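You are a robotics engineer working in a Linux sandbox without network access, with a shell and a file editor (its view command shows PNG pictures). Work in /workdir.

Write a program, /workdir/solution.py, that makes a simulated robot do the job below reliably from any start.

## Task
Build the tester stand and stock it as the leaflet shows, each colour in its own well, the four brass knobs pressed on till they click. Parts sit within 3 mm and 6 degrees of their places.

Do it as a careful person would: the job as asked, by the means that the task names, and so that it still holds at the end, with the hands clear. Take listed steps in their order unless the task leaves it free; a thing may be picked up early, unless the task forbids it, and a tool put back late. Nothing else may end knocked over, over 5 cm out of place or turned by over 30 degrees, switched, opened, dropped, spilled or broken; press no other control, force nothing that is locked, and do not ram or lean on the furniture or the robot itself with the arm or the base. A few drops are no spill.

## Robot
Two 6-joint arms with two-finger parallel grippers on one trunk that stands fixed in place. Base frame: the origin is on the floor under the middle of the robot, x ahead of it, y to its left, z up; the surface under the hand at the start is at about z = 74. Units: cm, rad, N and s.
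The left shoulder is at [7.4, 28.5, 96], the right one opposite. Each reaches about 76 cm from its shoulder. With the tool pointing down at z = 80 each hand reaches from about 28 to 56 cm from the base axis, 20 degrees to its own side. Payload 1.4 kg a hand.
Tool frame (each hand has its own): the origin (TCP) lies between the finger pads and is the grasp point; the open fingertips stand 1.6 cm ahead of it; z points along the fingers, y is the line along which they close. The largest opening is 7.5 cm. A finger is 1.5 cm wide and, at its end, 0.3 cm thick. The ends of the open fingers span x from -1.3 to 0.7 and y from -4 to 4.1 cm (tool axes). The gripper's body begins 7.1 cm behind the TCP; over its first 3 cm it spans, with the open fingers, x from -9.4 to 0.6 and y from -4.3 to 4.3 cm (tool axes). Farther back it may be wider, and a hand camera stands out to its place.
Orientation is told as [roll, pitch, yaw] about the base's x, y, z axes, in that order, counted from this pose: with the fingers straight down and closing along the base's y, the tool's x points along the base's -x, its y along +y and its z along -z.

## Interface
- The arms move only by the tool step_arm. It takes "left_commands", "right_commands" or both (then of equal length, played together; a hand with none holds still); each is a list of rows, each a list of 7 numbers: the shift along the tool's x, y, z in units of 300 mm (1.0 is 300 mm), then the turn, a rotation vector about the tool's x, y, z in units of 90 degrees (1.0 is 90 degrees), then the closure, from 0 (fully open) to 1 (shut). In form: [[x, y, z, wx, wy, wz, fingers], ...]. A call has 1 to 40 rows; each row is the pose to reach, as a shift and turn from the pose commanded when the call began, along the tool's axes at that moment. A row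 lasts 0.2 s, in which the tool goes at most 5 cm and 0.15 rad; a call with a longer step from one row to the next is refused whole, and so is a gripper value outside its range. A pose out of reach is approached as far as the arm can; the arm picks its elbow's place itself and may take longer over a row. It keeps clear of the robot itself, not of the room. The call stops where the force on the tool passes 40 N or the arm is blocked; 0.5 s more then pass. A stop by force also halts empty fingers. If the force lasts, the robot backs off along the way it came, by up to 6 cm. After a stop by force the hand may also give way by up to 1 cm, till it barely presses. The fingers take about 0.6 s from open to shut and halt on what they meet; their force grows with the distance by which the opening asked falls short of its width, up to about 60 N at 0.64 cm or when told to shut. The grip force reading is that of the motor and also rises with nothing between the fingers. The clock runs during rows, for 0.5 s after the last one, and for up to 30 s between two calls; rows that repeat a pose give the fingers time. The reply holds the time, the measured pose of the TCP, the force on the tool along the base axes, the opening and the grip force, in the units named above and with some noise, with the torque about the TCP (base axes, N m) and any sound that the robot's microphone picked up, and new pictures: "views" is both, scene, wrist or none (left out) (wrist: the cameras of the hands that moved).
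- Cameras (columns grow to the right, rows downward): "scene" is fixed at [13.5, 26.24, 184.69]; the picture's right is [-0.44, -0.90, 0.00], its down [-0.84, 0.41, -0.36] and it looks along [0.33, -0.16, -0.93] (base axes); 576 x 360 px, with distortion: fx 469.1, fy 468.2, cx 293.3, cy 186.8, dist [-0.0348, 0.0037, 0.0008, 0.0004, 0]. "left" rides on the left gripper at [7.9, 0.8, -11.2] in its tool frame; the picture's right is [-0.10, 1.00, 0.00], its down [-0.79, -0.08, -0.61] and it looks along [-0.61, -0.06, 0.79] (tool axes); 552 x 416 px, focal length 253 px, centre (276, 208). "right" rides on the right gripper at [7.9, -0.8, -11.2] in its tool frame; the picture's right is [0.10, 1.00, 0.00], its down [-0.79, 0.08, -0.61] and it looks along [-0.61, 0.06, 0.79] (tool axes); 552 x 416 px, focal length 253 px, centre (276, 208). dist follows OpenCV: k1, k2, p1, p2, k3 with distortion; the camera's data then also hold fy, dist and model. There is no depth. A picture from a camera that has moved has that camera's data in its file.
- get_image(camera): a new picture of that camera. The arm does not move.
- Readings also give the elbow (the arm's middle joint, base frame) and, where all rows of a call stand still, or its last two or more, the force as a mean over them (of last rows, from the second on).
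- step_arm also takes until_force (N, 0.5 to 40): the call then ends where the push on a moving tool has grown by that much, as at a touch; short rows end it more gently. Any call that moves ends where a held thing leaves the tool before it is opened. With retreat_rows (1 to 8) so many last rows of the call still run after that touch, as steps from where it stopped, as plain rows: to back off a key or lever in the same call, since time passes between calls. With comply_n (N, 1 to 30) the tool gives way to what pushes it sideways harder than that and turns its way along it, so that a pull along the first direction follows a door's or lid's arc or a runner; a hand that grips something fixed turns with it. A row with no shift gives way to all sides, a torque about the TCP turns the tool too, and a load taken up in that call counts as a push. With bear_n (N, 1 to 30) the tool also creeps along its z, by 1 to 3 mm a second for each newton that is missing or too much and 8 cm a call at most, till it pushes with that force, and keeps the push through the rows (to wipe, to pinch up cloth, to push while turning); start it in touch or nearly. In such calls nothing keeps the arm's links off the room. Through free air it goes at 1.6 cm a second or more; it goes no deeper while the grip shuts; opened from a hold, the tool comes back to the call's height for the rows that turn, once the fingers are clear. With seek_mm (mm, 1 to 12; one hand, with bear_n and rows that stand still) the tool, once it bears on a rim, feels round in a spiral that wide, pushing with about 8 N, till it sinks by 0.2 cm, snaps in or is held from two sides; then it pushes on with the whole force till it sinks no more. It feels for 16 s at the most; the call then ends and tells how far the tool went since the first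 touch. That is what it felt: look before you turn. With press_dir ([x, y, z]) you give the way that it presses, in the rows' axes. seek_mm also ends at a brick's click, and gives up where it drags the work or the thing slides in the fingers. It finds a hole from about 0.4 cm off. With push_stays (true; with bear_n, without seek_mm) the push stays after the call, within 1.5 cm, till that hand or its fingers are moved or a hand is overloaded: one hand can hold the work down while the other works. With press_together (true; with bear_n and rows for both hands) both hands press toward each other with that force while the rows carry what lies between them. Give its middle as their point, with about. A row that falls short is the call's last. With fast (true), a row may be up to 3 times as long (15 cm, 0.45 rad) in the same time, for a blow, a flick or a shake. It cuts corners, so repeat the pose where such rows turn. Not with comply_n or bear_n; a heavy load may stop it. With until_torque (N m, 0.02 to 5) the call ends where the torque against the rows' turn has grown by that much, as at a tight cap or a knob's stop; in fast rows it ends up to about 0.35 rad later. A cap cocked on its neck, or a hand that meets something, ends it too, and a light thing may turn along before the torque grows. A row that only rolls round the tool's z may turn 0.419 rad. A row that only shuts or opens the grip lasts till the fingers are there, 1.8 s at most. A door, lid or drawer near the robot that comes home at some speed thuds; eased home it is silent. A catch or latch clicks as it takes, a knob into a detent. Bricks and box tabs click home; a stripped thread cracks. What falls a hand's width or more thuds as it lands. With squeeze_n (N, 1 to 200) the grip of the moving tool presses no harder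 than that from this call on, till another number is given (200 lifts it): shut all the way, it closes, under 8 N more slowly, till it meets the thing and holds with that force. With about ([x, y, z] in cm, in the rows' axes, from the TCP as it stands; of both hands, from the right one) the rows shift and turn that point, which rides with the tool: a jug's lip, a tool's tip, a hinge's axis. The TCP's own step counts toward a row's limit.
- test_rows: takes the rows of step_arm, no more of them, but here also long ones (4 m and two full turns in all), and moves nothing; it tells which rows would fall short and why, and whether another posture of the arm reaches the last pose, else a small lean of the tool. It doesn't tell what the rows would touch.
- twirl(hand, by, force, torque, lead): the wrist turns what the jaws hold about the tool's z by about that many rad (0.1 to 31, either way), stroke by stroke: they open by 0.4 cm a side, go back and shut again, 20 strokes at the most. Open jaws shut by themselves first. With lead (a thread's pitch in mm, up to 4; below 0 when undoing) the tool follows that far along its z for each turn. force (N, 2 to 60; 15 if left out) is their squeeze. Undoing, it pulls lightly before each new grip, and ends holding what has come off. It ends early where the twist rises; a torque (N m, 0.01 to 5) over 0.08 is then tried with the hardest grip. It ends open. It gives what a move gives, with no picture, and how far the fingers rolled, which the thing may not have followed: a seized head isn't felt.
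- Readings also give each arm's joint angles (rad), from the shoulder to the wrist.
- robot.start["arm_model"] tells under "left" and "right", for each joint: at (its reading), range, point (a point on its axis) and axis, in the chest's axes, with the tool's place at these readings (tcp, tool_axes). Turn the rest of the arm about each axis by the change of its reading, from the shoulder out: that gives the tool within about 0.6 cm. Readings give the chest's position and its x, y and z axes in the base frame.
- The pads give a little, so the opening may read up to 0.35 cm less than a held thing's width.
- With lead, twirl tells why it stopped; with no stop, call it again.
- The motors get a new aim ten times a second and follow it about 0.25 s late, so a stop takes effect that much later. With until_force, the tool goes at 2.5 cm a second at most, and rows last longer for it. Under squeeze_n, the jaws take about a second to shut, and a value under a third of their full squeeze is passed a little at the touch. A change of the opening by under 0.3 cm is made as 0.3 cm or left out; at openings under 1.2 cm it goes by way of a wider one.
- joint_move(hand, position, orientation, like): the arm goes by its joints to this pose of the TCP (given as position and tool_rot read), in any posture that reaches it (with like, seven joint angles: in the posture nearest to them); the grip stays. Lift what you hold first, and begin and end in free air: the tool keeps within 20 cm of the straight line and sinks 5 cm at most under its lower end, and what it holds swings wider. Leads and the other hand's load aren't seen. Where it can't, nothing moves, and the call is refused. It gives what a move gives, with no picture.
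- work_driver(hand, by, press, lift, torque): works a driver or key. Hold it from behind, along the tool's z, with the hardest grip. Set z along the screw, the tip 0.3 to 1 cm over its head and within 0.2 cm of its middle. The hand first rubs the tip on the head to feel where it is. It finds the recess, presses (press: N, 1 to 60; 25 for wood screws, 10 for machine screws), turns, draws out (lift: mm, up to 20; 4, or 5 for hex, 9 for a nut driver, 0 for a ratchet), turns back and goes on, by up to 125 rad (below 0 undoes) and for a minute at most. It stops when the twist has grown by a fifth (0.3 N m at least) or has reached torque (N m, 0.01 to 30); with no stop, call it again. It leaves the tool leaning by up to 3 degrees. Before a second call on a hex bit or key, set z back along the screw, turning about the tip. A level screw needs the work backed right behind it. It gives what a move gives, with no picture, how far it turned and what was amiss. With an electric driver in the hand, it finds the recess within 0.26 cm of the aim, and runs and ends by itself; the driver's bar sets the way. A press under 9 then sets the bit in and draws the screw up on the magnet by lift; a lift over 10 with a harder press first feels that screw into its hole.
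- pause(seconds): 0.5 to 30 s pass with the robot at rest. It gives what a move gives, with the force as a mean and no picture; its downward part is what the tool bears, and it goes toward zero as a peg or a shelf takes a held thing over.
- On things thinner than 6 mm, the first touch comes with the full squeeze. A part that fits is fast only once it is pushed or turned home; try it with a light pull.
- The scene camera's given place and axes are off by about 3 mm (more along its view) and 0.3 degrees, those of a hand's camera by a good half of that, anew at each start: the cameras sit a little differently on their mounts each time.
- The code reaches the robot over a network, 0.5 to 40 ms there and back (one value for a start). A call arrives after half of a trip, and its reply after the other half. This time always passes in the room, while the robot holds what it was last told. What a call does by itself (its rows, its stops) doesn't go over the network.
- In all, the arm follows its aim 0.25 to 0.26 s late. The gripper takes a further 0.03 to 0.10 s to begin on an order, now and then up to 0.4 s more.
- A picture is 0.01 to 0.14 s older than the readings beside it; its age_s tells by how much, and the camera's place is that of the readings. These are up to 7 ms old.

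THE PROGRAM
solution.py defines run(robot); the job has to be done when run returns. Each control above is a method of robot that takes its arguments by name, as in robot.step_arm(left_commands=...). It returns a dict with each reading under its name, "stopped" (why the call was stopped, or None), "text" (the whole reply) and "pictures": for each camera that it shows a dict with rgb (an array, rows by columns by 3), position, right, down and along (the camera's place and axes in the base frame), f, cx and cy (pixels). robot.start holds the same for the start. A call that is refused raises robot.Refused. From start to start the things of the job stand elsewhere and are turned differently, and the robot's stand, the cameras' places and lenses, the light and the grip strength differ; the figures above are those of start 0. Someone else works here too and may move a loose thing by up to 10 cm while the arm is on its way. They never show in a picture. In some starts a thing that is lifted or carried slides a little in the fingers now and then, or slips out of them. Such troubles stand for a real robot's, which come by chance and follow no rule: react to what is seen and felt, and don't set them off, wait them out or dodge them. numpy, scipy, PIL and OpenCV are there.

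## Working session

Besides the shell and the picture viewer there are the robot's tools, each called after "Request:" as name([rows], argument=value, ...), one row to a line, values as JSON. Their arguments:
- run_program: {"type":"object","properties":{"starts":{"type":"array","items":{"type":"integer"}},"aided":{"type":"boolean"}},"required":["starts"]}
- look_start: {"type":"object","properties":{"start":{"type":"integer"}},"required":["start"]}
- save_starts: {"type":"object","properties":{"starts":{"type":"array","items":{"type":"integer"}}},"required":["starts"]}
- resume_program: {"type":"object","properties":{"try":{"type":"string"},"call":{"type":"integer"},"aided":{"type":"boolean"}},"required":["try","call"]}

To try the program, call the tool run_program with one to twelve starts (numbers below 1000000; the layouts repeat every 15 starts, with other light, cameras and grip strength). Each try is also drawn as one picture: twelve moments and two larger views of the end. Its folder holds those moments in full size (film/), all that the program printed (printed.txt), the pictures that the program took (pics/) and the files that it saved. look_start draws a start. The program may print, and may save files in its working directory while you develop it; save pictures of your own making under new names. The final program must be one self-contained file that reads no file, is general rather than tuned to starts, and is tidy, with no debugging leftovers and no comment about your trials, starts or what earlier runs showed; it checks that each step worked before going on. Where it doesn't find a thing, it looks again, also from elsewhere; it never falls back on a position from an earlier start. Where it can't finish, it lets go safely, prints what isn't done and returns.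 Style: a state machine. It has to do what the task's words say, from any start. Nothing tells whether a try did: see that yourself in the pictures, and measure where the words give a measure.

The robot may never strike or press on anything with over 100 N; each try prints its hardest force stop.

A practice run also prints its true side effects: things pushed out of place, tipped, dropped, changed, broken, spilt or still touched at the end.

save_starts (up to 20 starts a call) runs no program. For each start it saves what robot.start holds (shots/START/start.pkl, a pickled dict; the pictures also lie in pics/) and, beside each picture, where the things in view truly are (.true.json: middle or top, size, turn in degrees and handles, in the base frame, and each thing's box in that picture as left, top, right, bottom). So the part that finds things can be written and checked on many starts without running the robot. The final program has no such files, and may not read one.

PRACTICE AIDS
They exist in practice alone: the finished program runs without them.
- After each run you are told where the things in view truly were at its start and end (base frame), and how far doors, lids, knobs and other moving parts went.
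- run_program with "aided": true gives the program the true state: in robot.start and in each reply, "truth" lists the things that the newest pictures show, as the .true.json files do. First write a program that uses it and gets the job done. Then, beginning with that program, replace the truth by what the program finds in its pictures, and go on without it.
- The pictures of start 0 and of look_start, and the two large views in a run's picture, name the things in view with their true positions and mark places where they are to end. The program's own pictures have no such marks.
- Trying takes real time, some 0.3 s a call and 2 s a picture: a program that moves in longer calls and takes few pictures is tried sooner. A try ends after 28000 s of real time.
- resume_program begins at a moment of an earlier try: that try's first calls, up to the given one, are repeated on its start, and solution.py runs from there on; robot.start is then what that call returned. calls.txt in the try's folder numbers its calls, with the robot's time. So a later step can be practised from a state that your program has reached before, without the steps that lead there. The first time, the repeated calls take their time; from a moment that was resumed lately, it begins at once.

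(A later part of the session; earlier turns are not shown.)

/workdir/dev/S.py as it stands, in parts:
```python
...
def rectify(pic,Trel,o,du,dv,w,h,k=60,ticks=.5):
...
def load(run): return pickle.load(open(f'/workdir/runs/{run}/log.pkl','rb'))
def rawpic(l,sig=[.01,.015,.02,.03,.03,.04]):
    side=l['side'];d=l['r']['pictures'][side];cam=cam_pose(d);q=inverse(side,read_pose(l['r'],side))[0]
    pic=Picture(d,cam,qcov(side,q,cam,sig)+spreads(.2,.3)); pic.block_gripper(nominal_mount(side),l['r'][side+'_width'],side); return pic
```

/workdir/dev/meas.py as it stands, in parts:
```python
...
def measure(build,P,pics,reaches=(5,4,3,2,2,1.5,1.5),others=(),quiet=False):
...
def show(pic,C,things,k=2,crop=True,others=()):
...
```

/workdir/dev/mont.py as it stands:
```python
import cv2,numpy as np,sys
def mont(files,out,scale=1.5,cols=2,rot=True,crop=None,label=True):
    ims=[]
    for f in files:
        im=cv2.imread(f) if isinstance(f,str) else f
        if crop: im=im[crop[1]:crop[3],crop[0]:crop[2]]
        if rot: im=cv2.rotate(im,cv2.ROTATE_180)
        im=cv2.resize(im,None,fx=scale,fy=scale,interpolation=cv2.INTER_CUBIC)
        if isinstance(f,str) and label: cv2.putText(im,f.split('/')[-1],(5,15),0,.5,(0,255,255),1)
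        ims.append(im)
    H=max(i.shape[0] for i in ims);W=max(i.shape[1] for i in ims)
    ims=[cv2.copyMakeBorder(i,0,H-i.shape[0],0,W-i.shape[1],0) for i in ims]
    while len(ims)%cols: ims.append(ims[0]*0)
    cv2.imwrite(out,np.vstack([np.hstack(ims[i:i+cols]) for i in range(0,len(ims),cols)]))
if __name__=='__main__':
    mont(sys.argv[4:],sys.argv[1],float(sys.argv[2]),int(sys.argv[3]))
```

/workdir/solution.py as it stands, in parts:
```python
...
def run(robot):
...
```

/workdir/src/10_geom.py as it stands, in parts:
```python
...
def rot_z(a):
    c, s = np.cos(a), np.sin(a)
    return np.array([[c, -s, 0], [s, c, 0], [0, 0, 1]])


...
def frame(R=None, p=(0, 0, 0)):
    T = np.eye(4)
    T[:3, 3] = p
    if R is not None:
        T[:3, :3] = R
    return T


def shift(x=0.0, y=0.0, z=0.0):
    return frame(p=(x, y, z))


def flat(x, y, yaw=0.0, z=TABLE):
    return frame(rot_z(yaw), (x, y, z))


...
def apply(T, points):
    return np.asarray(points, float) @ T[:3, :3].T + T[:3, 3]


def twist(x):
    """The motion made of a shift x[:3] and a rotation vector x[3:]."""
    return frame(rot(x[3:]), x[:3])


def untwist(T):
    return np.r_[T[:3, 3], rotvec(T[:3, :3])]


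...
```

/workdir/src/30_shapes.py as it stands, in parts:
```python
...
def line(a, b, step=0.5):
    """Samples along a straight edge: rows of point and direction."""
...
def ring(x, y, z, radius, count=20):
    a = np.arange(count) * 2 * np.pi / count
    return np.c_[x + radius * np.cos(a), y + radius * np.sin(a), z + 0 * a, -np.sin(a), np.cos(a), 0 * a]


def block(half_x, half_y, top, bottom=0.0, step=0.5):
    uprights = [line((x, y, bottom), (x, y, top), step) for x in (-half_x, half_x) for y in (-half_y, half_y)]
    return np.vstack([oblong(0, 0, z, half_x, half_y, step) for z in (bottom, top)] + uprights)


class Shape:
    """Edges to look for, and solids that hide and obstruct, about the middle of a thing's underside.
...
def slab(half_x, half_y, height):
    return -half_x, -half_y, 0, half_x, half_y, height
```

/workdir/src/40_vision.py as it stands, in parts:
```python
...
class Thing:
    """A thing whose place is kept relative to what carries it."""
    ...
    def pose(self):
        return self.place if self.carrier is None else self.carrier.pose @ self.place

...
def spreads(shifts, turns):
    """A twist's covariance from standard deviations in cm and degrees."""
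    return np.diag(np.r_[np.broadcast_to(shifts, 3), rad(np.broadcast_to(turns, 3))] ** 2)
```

View /workdir/tmp/a.png

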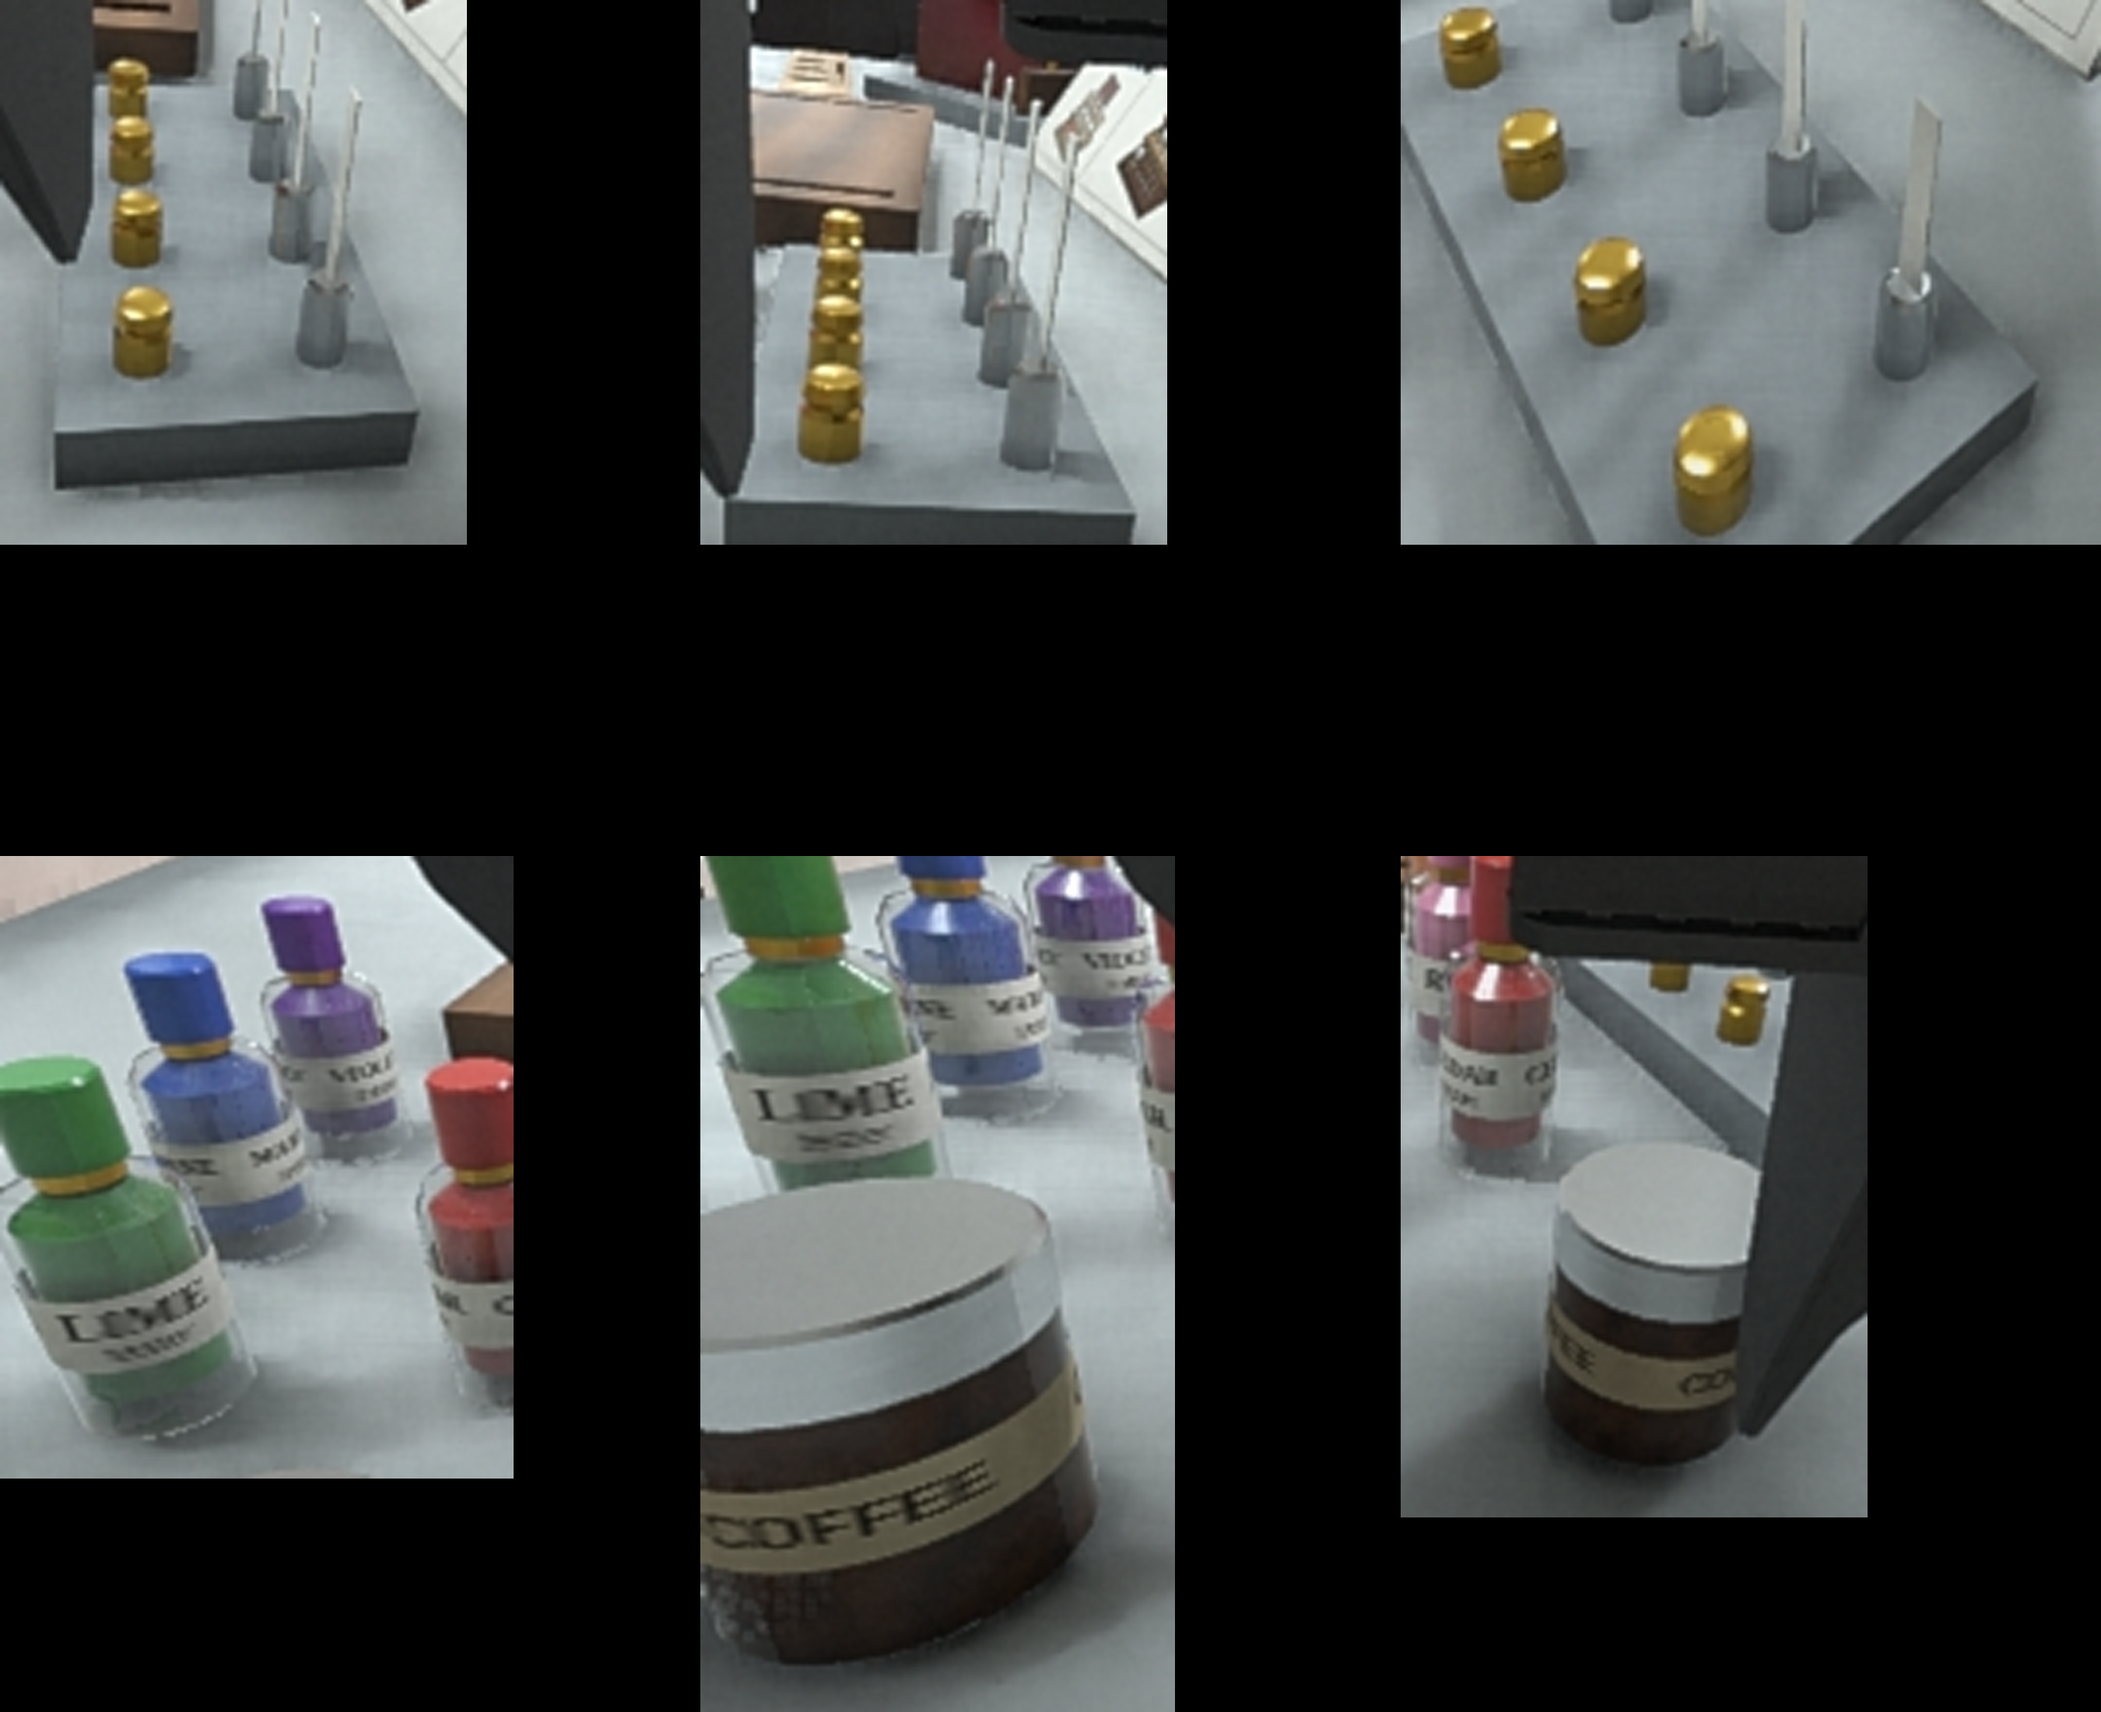

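```bash
cd /workdir && cat > tmp/m2.py <<'E'
exec(open('dev/S.py').read()); exec(open('dev/meas.py').read())
LOG=load('005_start0'); CAM=pickle.load(open('tmp/cams5.pkl','rb'))
def pic5(k,good=True):
    p=rawpic(LOG[k])
    if good: p.pose=CAM[k][0]
    return p
B=Thing('b',BASE,flat(49.2,1,rad(-6)))
ks=[45,47,49,59,61,65,67,71,73]
pics=[pic5(k) for k in ks]
for p in pics: p.covariance=spreads(.3,.5)
def build(x,y,yaw,hx,hy,h):
    return [B,Thing('t',Shape([block(hx,hy,h)],[slab(hx,hy,h)]),flat(x,y,yaw))]
P=dict(x=(56.4,1),y=(-28.2,1),yaw=(-.017,.03),hx=(4,1),hy=(9,1),h=(1.6,.5))
r,cams=measure(build,P,pics,(10,8,6,5,4,3,2,2,1.5,1.5))
mont([show(p,c,build(**r)[1:],3) for p,c in list(zip(pics,cams))[3:]],'tmp/a.png',1,3)
pickle.dump((ks,cams,r),open('tmp/tray.pkl','wb'))
E
python3 tmp/m2.py
```

```text
x=56.361±0.014 y=-28.339±0.013 yaw=-0.012±0.001 hx=4.205±0.006 hy=9.002±0.010 h=1.763±0.011
share [0.96 0.95 0.9  0.91 0.86 0.91 0.86 0.93 0.95]
```

View /workdir/tmp/a.png

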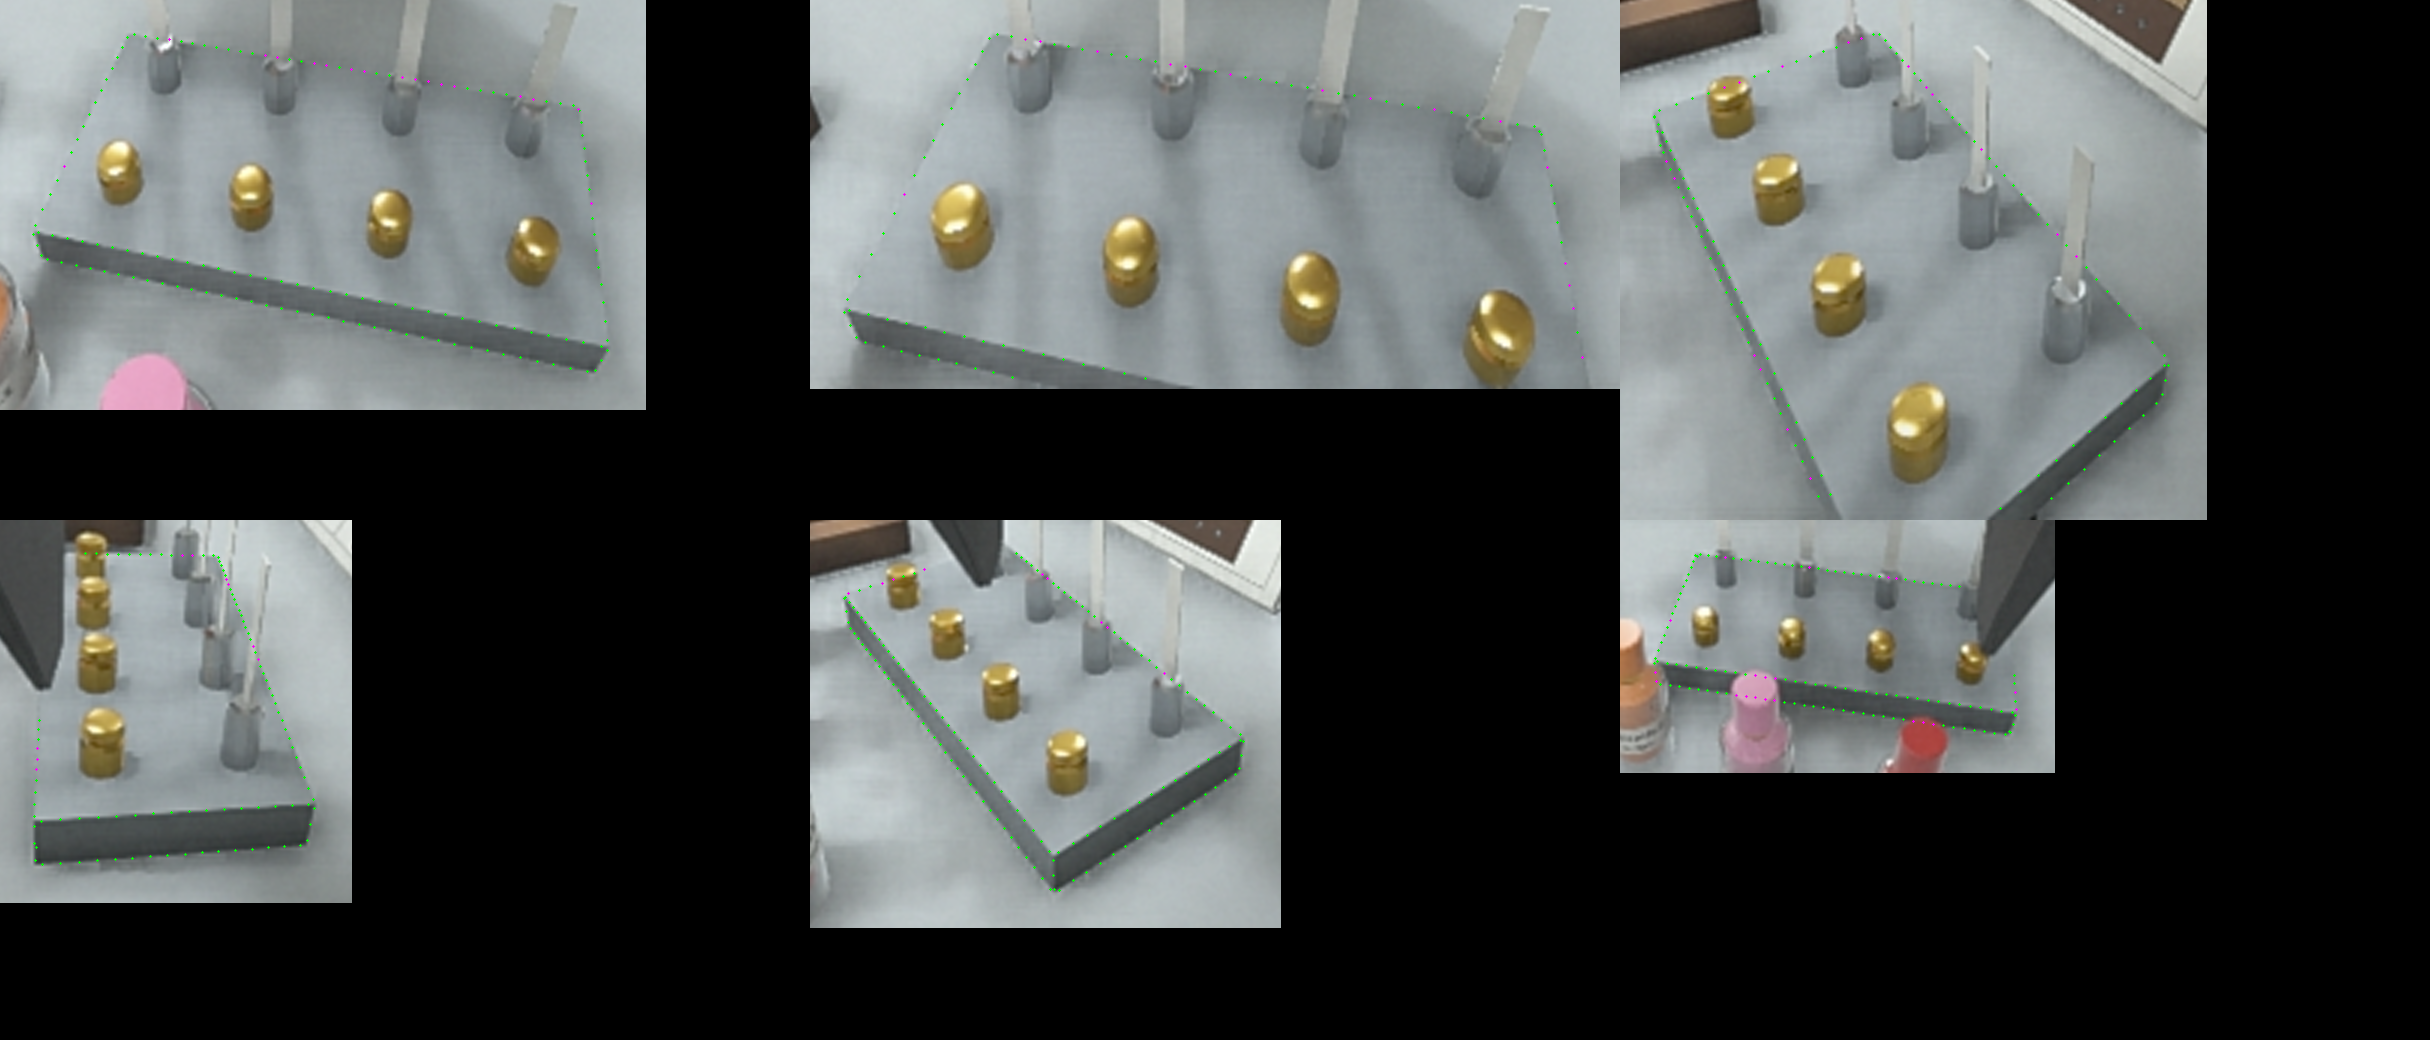

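```bash
cd /workdir && cat > tmp/m3.py <<'E'
exec(open('dev/S.py').read()); exec(open('dev/meas.py').read())
LOG=load('005_start0'); CAM=pickle.load(open('tmp/cams5.pkl','rb')); ks,cams,r=pickle.load(open('tmp/tray.pkl','rb'))
B=Thing('b',BASE,flat(49.2,1,rad(-6))); TR=Thing('t',Shape([block(4.2,9,1.8)],[slab(4.2,9,1.8)]),flat(r['x'],r['y'],r['yaw']))
C=dict(zip(ks,cams))
for k in (69,53,55,51,57):
    pic=rawpic(LOG[k]); pic.pose=pic.pose@twist(untwist(inv(rawpic(LOG[67]).pose)@C[67])); f=Fit(pic,[B,TR],spreads(0,0)).run(4000); print(k,f.share,f.count,f.x); C[k]=f.camera
pickle.dump(C,open('tmp/camsR.pkl','wb'))
def side(k,T,w,z0,z1,kk,tick):
    pic=rawpic(LOG[k]); eye=apply(inv(T),C[k][:3,3]); T=T@frame(rot_z(np.arctan2(eye[1],eye[0])))
    print(k,'elev',np.degrees(np.arctan2(eye[2]-(z0+z1)/2,norm(eye[:2]))),norm(eye))
    return rectify(pic,inv(C[k])@T,(0,0,(z0+z1)/2),(0,1,0),(0,0,1),w,(z1-z0)/2,kk,tick)
ims=[side(69,TR.pose@shift(-2.2,-6.75,1.8),1.5,-.7,3,150,.5),side(69,TR.pose@shift(2.2,-6.75,1.8),1.5,-.7,8,100,.5),side(67,flat(45.3,-32.1),2.5,-1,9,90,.5),side(69,flat(37.8,-32.4),2.5,-1,9,90,.5)]
mont(ims,'tmp/a.png',1,4,rot=False)
# jar rough place
for k,px in ((45,None),):
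    pass
E
python3 tmp/m3.py
```

```text
69 0.8984615384615384 325 [ 0.01 -0.08  0.03 -0.    0.   -0.    0.   -0.    0.   -0.    0.    0.  ]
53 0.7872340425531915 141 [-0.13 -0.5  -0.12 -0.02  0.    0.02  0.    0.    0.   -0.    0.    0.  ]
55 0.9107142857142857 56 [ 0.29  0.33 -0.63  0.01 -0.01  0.02 -0.    0.   -0.    0.   -0.    0.  ]
51 0.8712121212121212 264 [-0.22 -0.69  0.05 -0.03  0.01  0.02  0.    0.    0.   -0.    0.    0.  ]
57 0.8365019011406845 263 [-0.26 -0.7  -0.15 -0.03  0.    0.02  0.    0.    0.   -0.    0.    0.  ]
69 elev 24.970545604283473 22.02627295762944
69 elev 18.2243120738509 22.4604905424843
67 elev 31.190982548325817 29.285947849808114
69 elev 16.360377576343026 29.89277759082319
```

View /workdir/tmp/a.png

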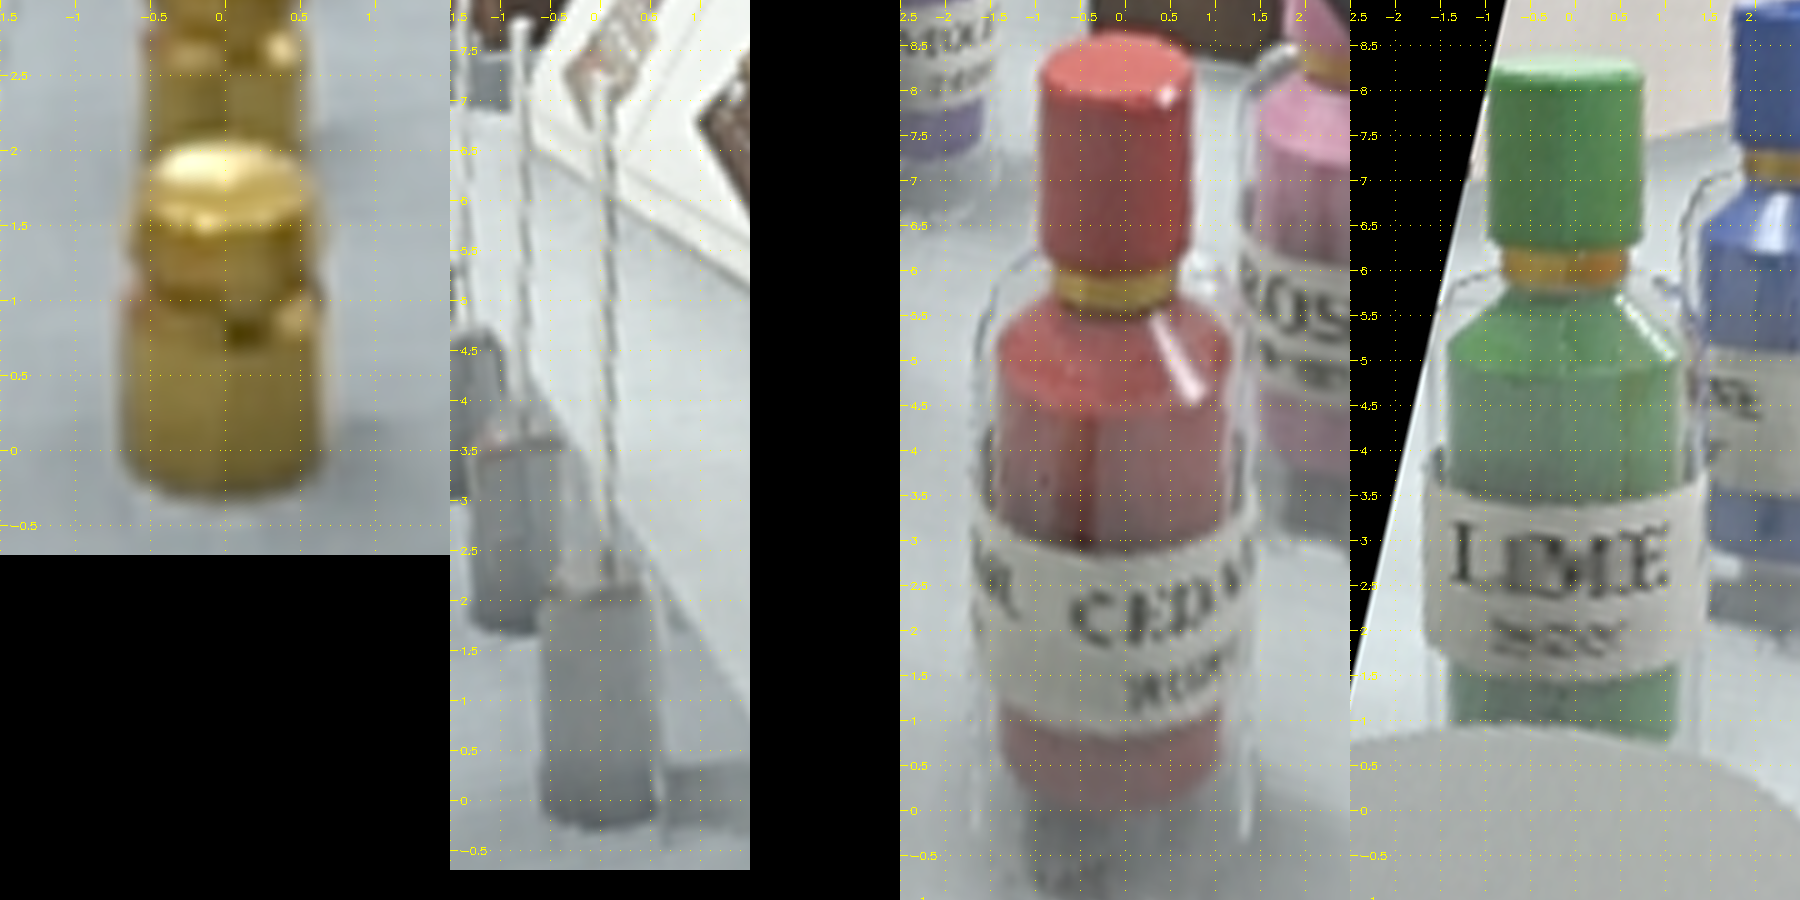

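```bash
cd /workdir && cat > tmp/m4.py <<'E'
exec(open('dev/S.py').read()); exec(open('dev/meas.py').read())
LOG=load('005_start0'); C=pickle.load(open('tmp/camsR.pkl','rb')); ks,cams,r=pickle.load(open('tmp/tray.pkl','rb'))
B=Thing('b',BASE,flat(49.2,1,rad(-6))); TR=Thing('t',Shape([block(4.2,9,1.8)],[slab(4.2,9,1.8)]),flat(r['x'],r['y'],r['yaw']))
def P5(k): p=rawpic(LOG[k]); p.pose=C[k]; p.covariance=spreads(.15,.3); return p
ks=[45,47,49,51,53,55,57,59,61,65,67,69,71]; pics=[P5(k) for k in ks]
TS=[(46.4,-25.6),(37.1,-19.7),(45.3,-32.1),(37.8,-32.4),(48.3,-19.7),(36.7,-25.5)]
# jar from pixel in picture 47 (lid centre)
def ray(k,u,v,z): p=P5(k); d=p.pose[:3,:3]@np.r_[(np.array([551-u,415-v])-p.centre)/p.focal,1]; return p.pose[:3,3]+d*(z-p.pose[2,3])/d[2]
for z in (78,78.5,79): print(ray(47,(1212-662)/1.2,352/1.2,z),ray(53,(950-662)/1.2,(779-499)/1.2,z),ray(67,(730-662)/1.2,(876-499)/1.2,z))
def build(**p):
    g=type('G',(),p)
    tester=Shape([ring(0,0,g.ct,g.ctr,16),ring(0,0,g.cb,g.cr,16),ring(0,0,g.lt,g.lr,24),ring(0,0,g.lb,g.lr,24),ring(0,0,g.qb,g.qr,20)],rods=[(0,0,g.cr,g.cb,g.ct),(0,0,g.qr,g.qb,5.2),(0,0,g.lr,g.lb,g.lt),(0,0,.7,5,g.cb)],flanks=[(0,0,g.cr,6.5,8.0),(0,0,g.qr,4.2,4.9),(0,0,g.qr,.9,1.6),(0,0,g.lr,2.1,3.8)])
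    knob=Shape([ring(0,0,0,g.kr,16),ring(0,0,g.kt,g.ktr,16)],rods=[(0,0,g.kr,0,1.1),(0,0,g.khr,1.1,g.kt)],flanks=[(0,0,g.kr,.1,1.0),(0,0,g.khr,1.3,1.6)])
    holder=Shape([ring(0,0,1.2,g.hr,16),ring(0,0,g.ht,g.hr,16),line((0,g.sw,3.8),(0,g.sw,8.4)),line((0,-g.sw,3.8),(0,-g.sw,8.4)),line((0,-.3,g.st),(0,.3,g.st))],rods=[(0,0,g.hr,1.2,g.ht)],flanks=[(0,0,g.hr,1.3,3.3)],boxes=[(-.07,-.35,3.4,.07,.35,8.4)])
    th=[B,TR]+[Thing('t',tester,flat(p['x%d'%i],p['y%d'%i])) for i in range(6)]
    for y in (-6.75,-2.25,2.25,6.75): th+=[Thing('k',knob,TR.pose@shift(g.kx,y,1.8)),Thing('h',holder,TR.pose@shift(g.hx,y,.6))]
    return th
P=dict(ct=(8.2,.1),ctr=(.82,.1),cb=(6.3,.1),cr=(.85,.1),lt=(4,.1),lb=(1.9,.1),lr=(1.53,.1),qb=(.7,.1),qr=(1.3,.1),kr=(.7,.1),kt=(1.72,.1),ktr=(.55,.1),khr=(.65,.1),hr=(.6,.1),ht=(3.4,.1),sw=(.35,.1),st=(8.4,.1),kx=(-2.2,.1),hx=(2.2,.1))
for i,(x,y) in enumerate(TS): P['x%d'%i]=(x,.1);P['y%d'%i]=(y,.1)
r,cams=measure(build,P,pics,(3,3,2,2,1.5,1.5))
pickle.dump((ks,cams),open('tmp/camsR2.pkl','wb'))
mont([show(pics[i],cams[i],build(**r)[2:],3) for i in (1,4,10,11)],'tmp/a.png',1,2)
E
python3 tmp/m4.py
```

```text
[ 44.75 -42.93  78.  ] [ 45.03 -42.28  78.  ] [ 43.76 -41.74  78.  ]
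[ 44.46 -42.59  78.5 ] [ 44.67 -42.41  78.5 ] [ 44.09 -42.18  78.5 ]
[ 44.17 -42.26  79.  ] [ 44.31 -42.54  79.  ] [ 44.41 -42.61  79.  ]
ct=8.205±0.008 ctr=0.845±0.003 cb=6.326±0.009 cr=0.845±0.002 lt=3.812±0.008 lb=1.981±0.009 lr=1.535±0.002 qb=0.983±0.010 qr=1.281±0.002 kr=0.669±0.002 kt=1.738±0.006 ktr=0.594±0.003 khr=0.665±0.005 hr=0.587±0.002 ht=3.388±0.010 sw=0.358±0.004 st=8.490±0.015 kx=-2.212±0.004 hx=2.186±0.004 x0=46.389±0.005 y0=-25.700±0.006 x1=37.053±0.006 y1=-19.722±0.009 x2=45.240±0.006 y2=-32.184±0.005 x3=37.751±0.007 y3=-32.441±0.007 x4=48.244±0.005 y4=-19.748±0.007 x5=36.617±0.006 y5=-25.567±0.008
share [0.84 0.84 0.86 0.83 0.81 0.88 0.85 0.83 0.86 0.83 0.86 0.84 0.85]
```

View /workdir/tmp/a.png

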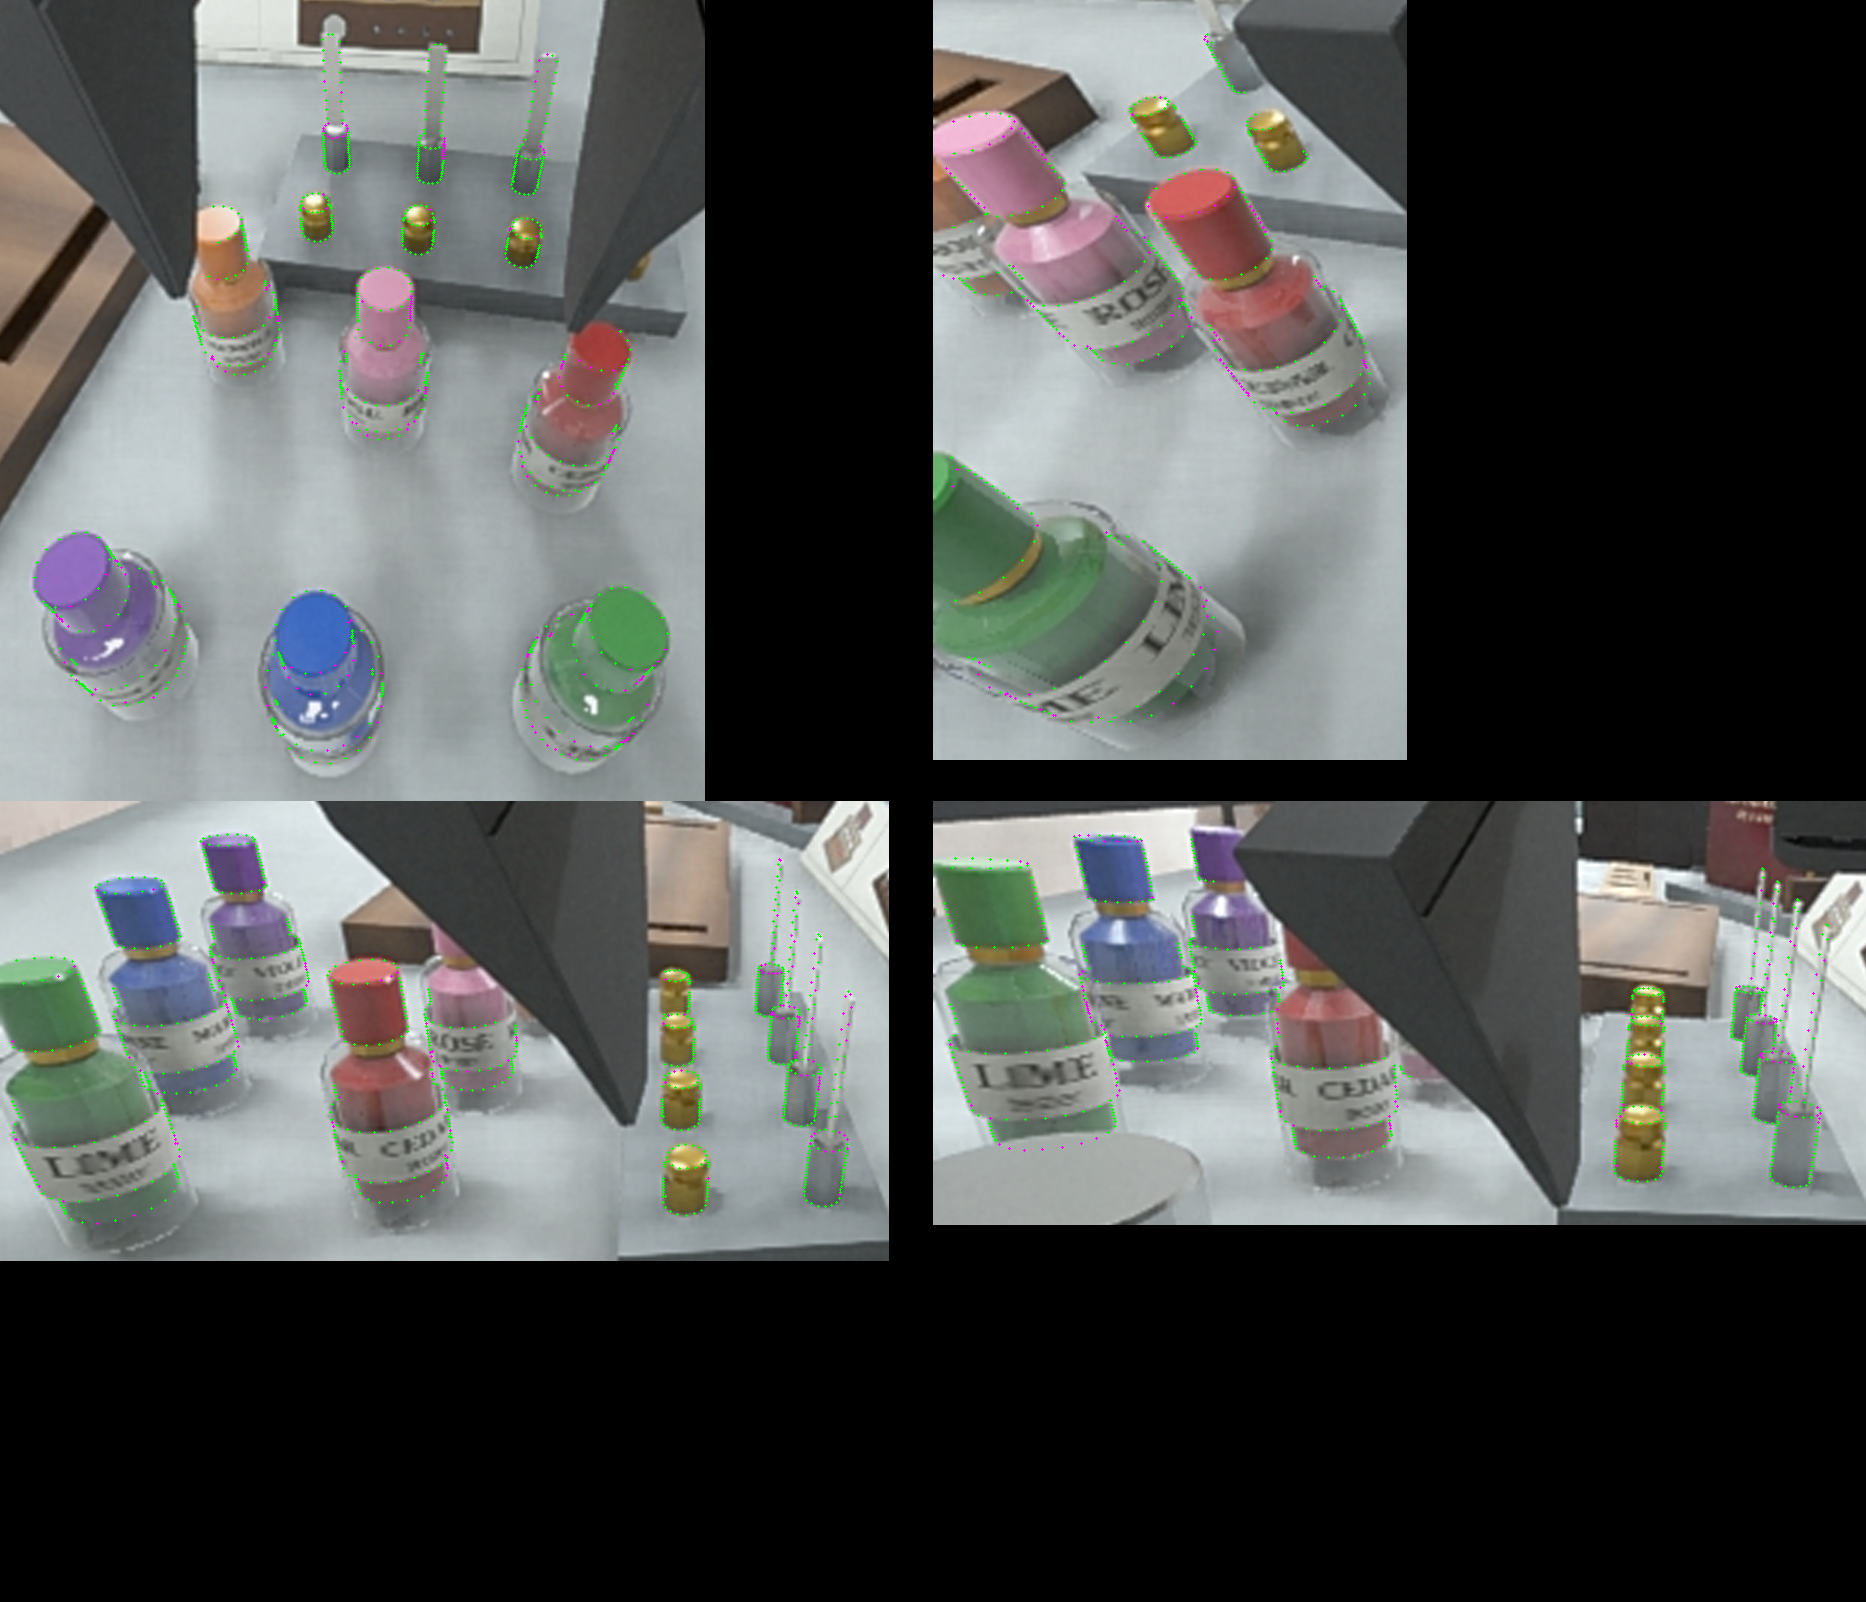

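```bash
cd /workdir && cat > tmp/m5.py <<'E'
exec(open('dev/S.py').read()); exec(open('dev/meas.py').read())
LOG=load('005_start0'); C=dict(zip(*pickle.load(open('tmp/camsR2.pkl','rb')))); CAM=pickle.load(open('tmp/cams5.pkl','rb'))
def P5(k): p=rawpic(LOG[k]); p.pose=C[k]; p.covariance=spreads(.01,.01); return p
def side(k,T,w,z0,z1,kk,tick):
    pic=rawpic(LOG[k]); eye=apply(inv(T),C[k][:3,3]); T=T@frame(rot_z(np.arctan2(eye[1],eye[0])))
    return rectify(pic,inv(C[k])@T,(0,0,(z0+z1)/2),(0,1,0),(0,0,1),w,(z1-z0)/2,kk,tick)
ks=[45,47,49,51,53,57,67,69]; pics=[P5(k) for k in ks]
def build(x,y,t,tr,lr,lb,br,b,l0,l1,r1):
    return [Thing('j',Shape([ring(0,0,t,tr,24),ring(0,0,lb,lr,24),ring(0,0,b,br,24),ring(0,0,l0,r1,24),ring(0,0,l1,r1,24)],rods=[(0,0,br,b,lb),(0,0,lr,lb,t)],flanks=[(0,0,br,.4,1.6),(0,0,lr,4.1,4.7)]),flat(x,y))]
P=dict(x=(44.35,.3),y=(-42.5,.3),t=(4.9,.3),tr=(2.05,.2),lr=(2.1,.2),lb=(4,.3),br=(2,.2),b=(.1,.2),l0=(1.9,.3),l1=(3,.3),r1=(2.05,.1))
r,cams=measure(build,P,pics,(6,5,4,3,3,2,2,1.5,1.5))
ims=[show(pics[i],cams[i],build(**r),4) for i in (2,4,6,7)]
ims=[cv2.rotate(i,cv2.ROTATE_180) for i in ims]+[side(69,flat(r['x'],r['y']),3,-1.5,6,60,.5)]
mont(ims,'tmp/a.png',1,5,rot=False)
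for k in (23,27,33,41,43): print(k,[(t['name'],t['centre'],t['yaw'],t['tilt']) for t in LOG[k]['truth'] if 'tester' not in t['name'] and 'blot' not in t['name']])
E
python3 tmp/m5.py
```

```text
x=44.436±0.006 y=-42.362±0.005 t=4.926±0.009 tr=2.044±0.005 lr=2.069±0.007 lb=3.695±0.016 br=2.051±0.005 b=0.107±0.016 l0=1.655±0.016 l1=2.911±0.015 r1=2.101±0.007
share [0.9  0.83 0.73 0.77 0.84 0.96 0.75 0.79]
23 [('stepped side panel', [67.6, 29.9, 80.2], -75.0, 0), ('stepped side panel', [69.1, 24.6, 80.2], -75.0, 0), ('plain shelf', [32.0, 34.4, 74.7], -88.0, 0), ('slotted shelf', [52.0, 38.5, 74.7], -90.0, 0), ('name board', [63.4, 39.4, 80.6], -75.0, 0)]
27 [('stepped side panel', [71.5, 20.8, 80.2], -58.0, 0), ('stepped side panel', [74.4, 16.1, 80.2], -58.0, 0), ('plain shelf', [32.0, 34.4, 74.7], -88.0, 0), ('slotted shelf', [52.0, 38.5, 74.7], -90.0, 0), ('name board', [64.8, 28.0, 81.3], -57.0, 6)]
33 [('stepped side panel', [71.5, 20.8, 80.2], -58.0, 0), ('stepped side panel', [74.4, 16.1, 80.2], -58.0, 0), ('plain shelf', [32.0, 34.4, 74.7], -88.0, 0), ('slotted shelf', [52.0, 38.5, 74.7], -90.0, 0), ('name board', [64.7, 28.6, 80.6], -58.0, 0)]
41 [('stepped side panel', [71.5, 20.8, 80.2], -58.0, 0), ('stepped side panel', [74.4, 16.1, 80.2], -58.0, 0), ('plain shelf', [32.0, 34.4, 74.7], -88.0, 0), ('slotted shelf', [52.0, 38.5, 74.7], -90.0, 0), ('name board', [64.7, 28.6, 80.6], -58.0, 0)]
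43 [('stepped side panel', [71.5, 20.8, 80.2], -58.0, 0), ('stepped side panel', [74.4, 16.1, 80.2], -58.0, 0), ('plain shelf', [32.0, 34.4, 74.7], -88.0, 0), ('slotted shelf', [52.0, 38.5, 74.7], -90.0, 0), ('name board', [64.7, 28.6, 80.6], -58.0, 0)]
```

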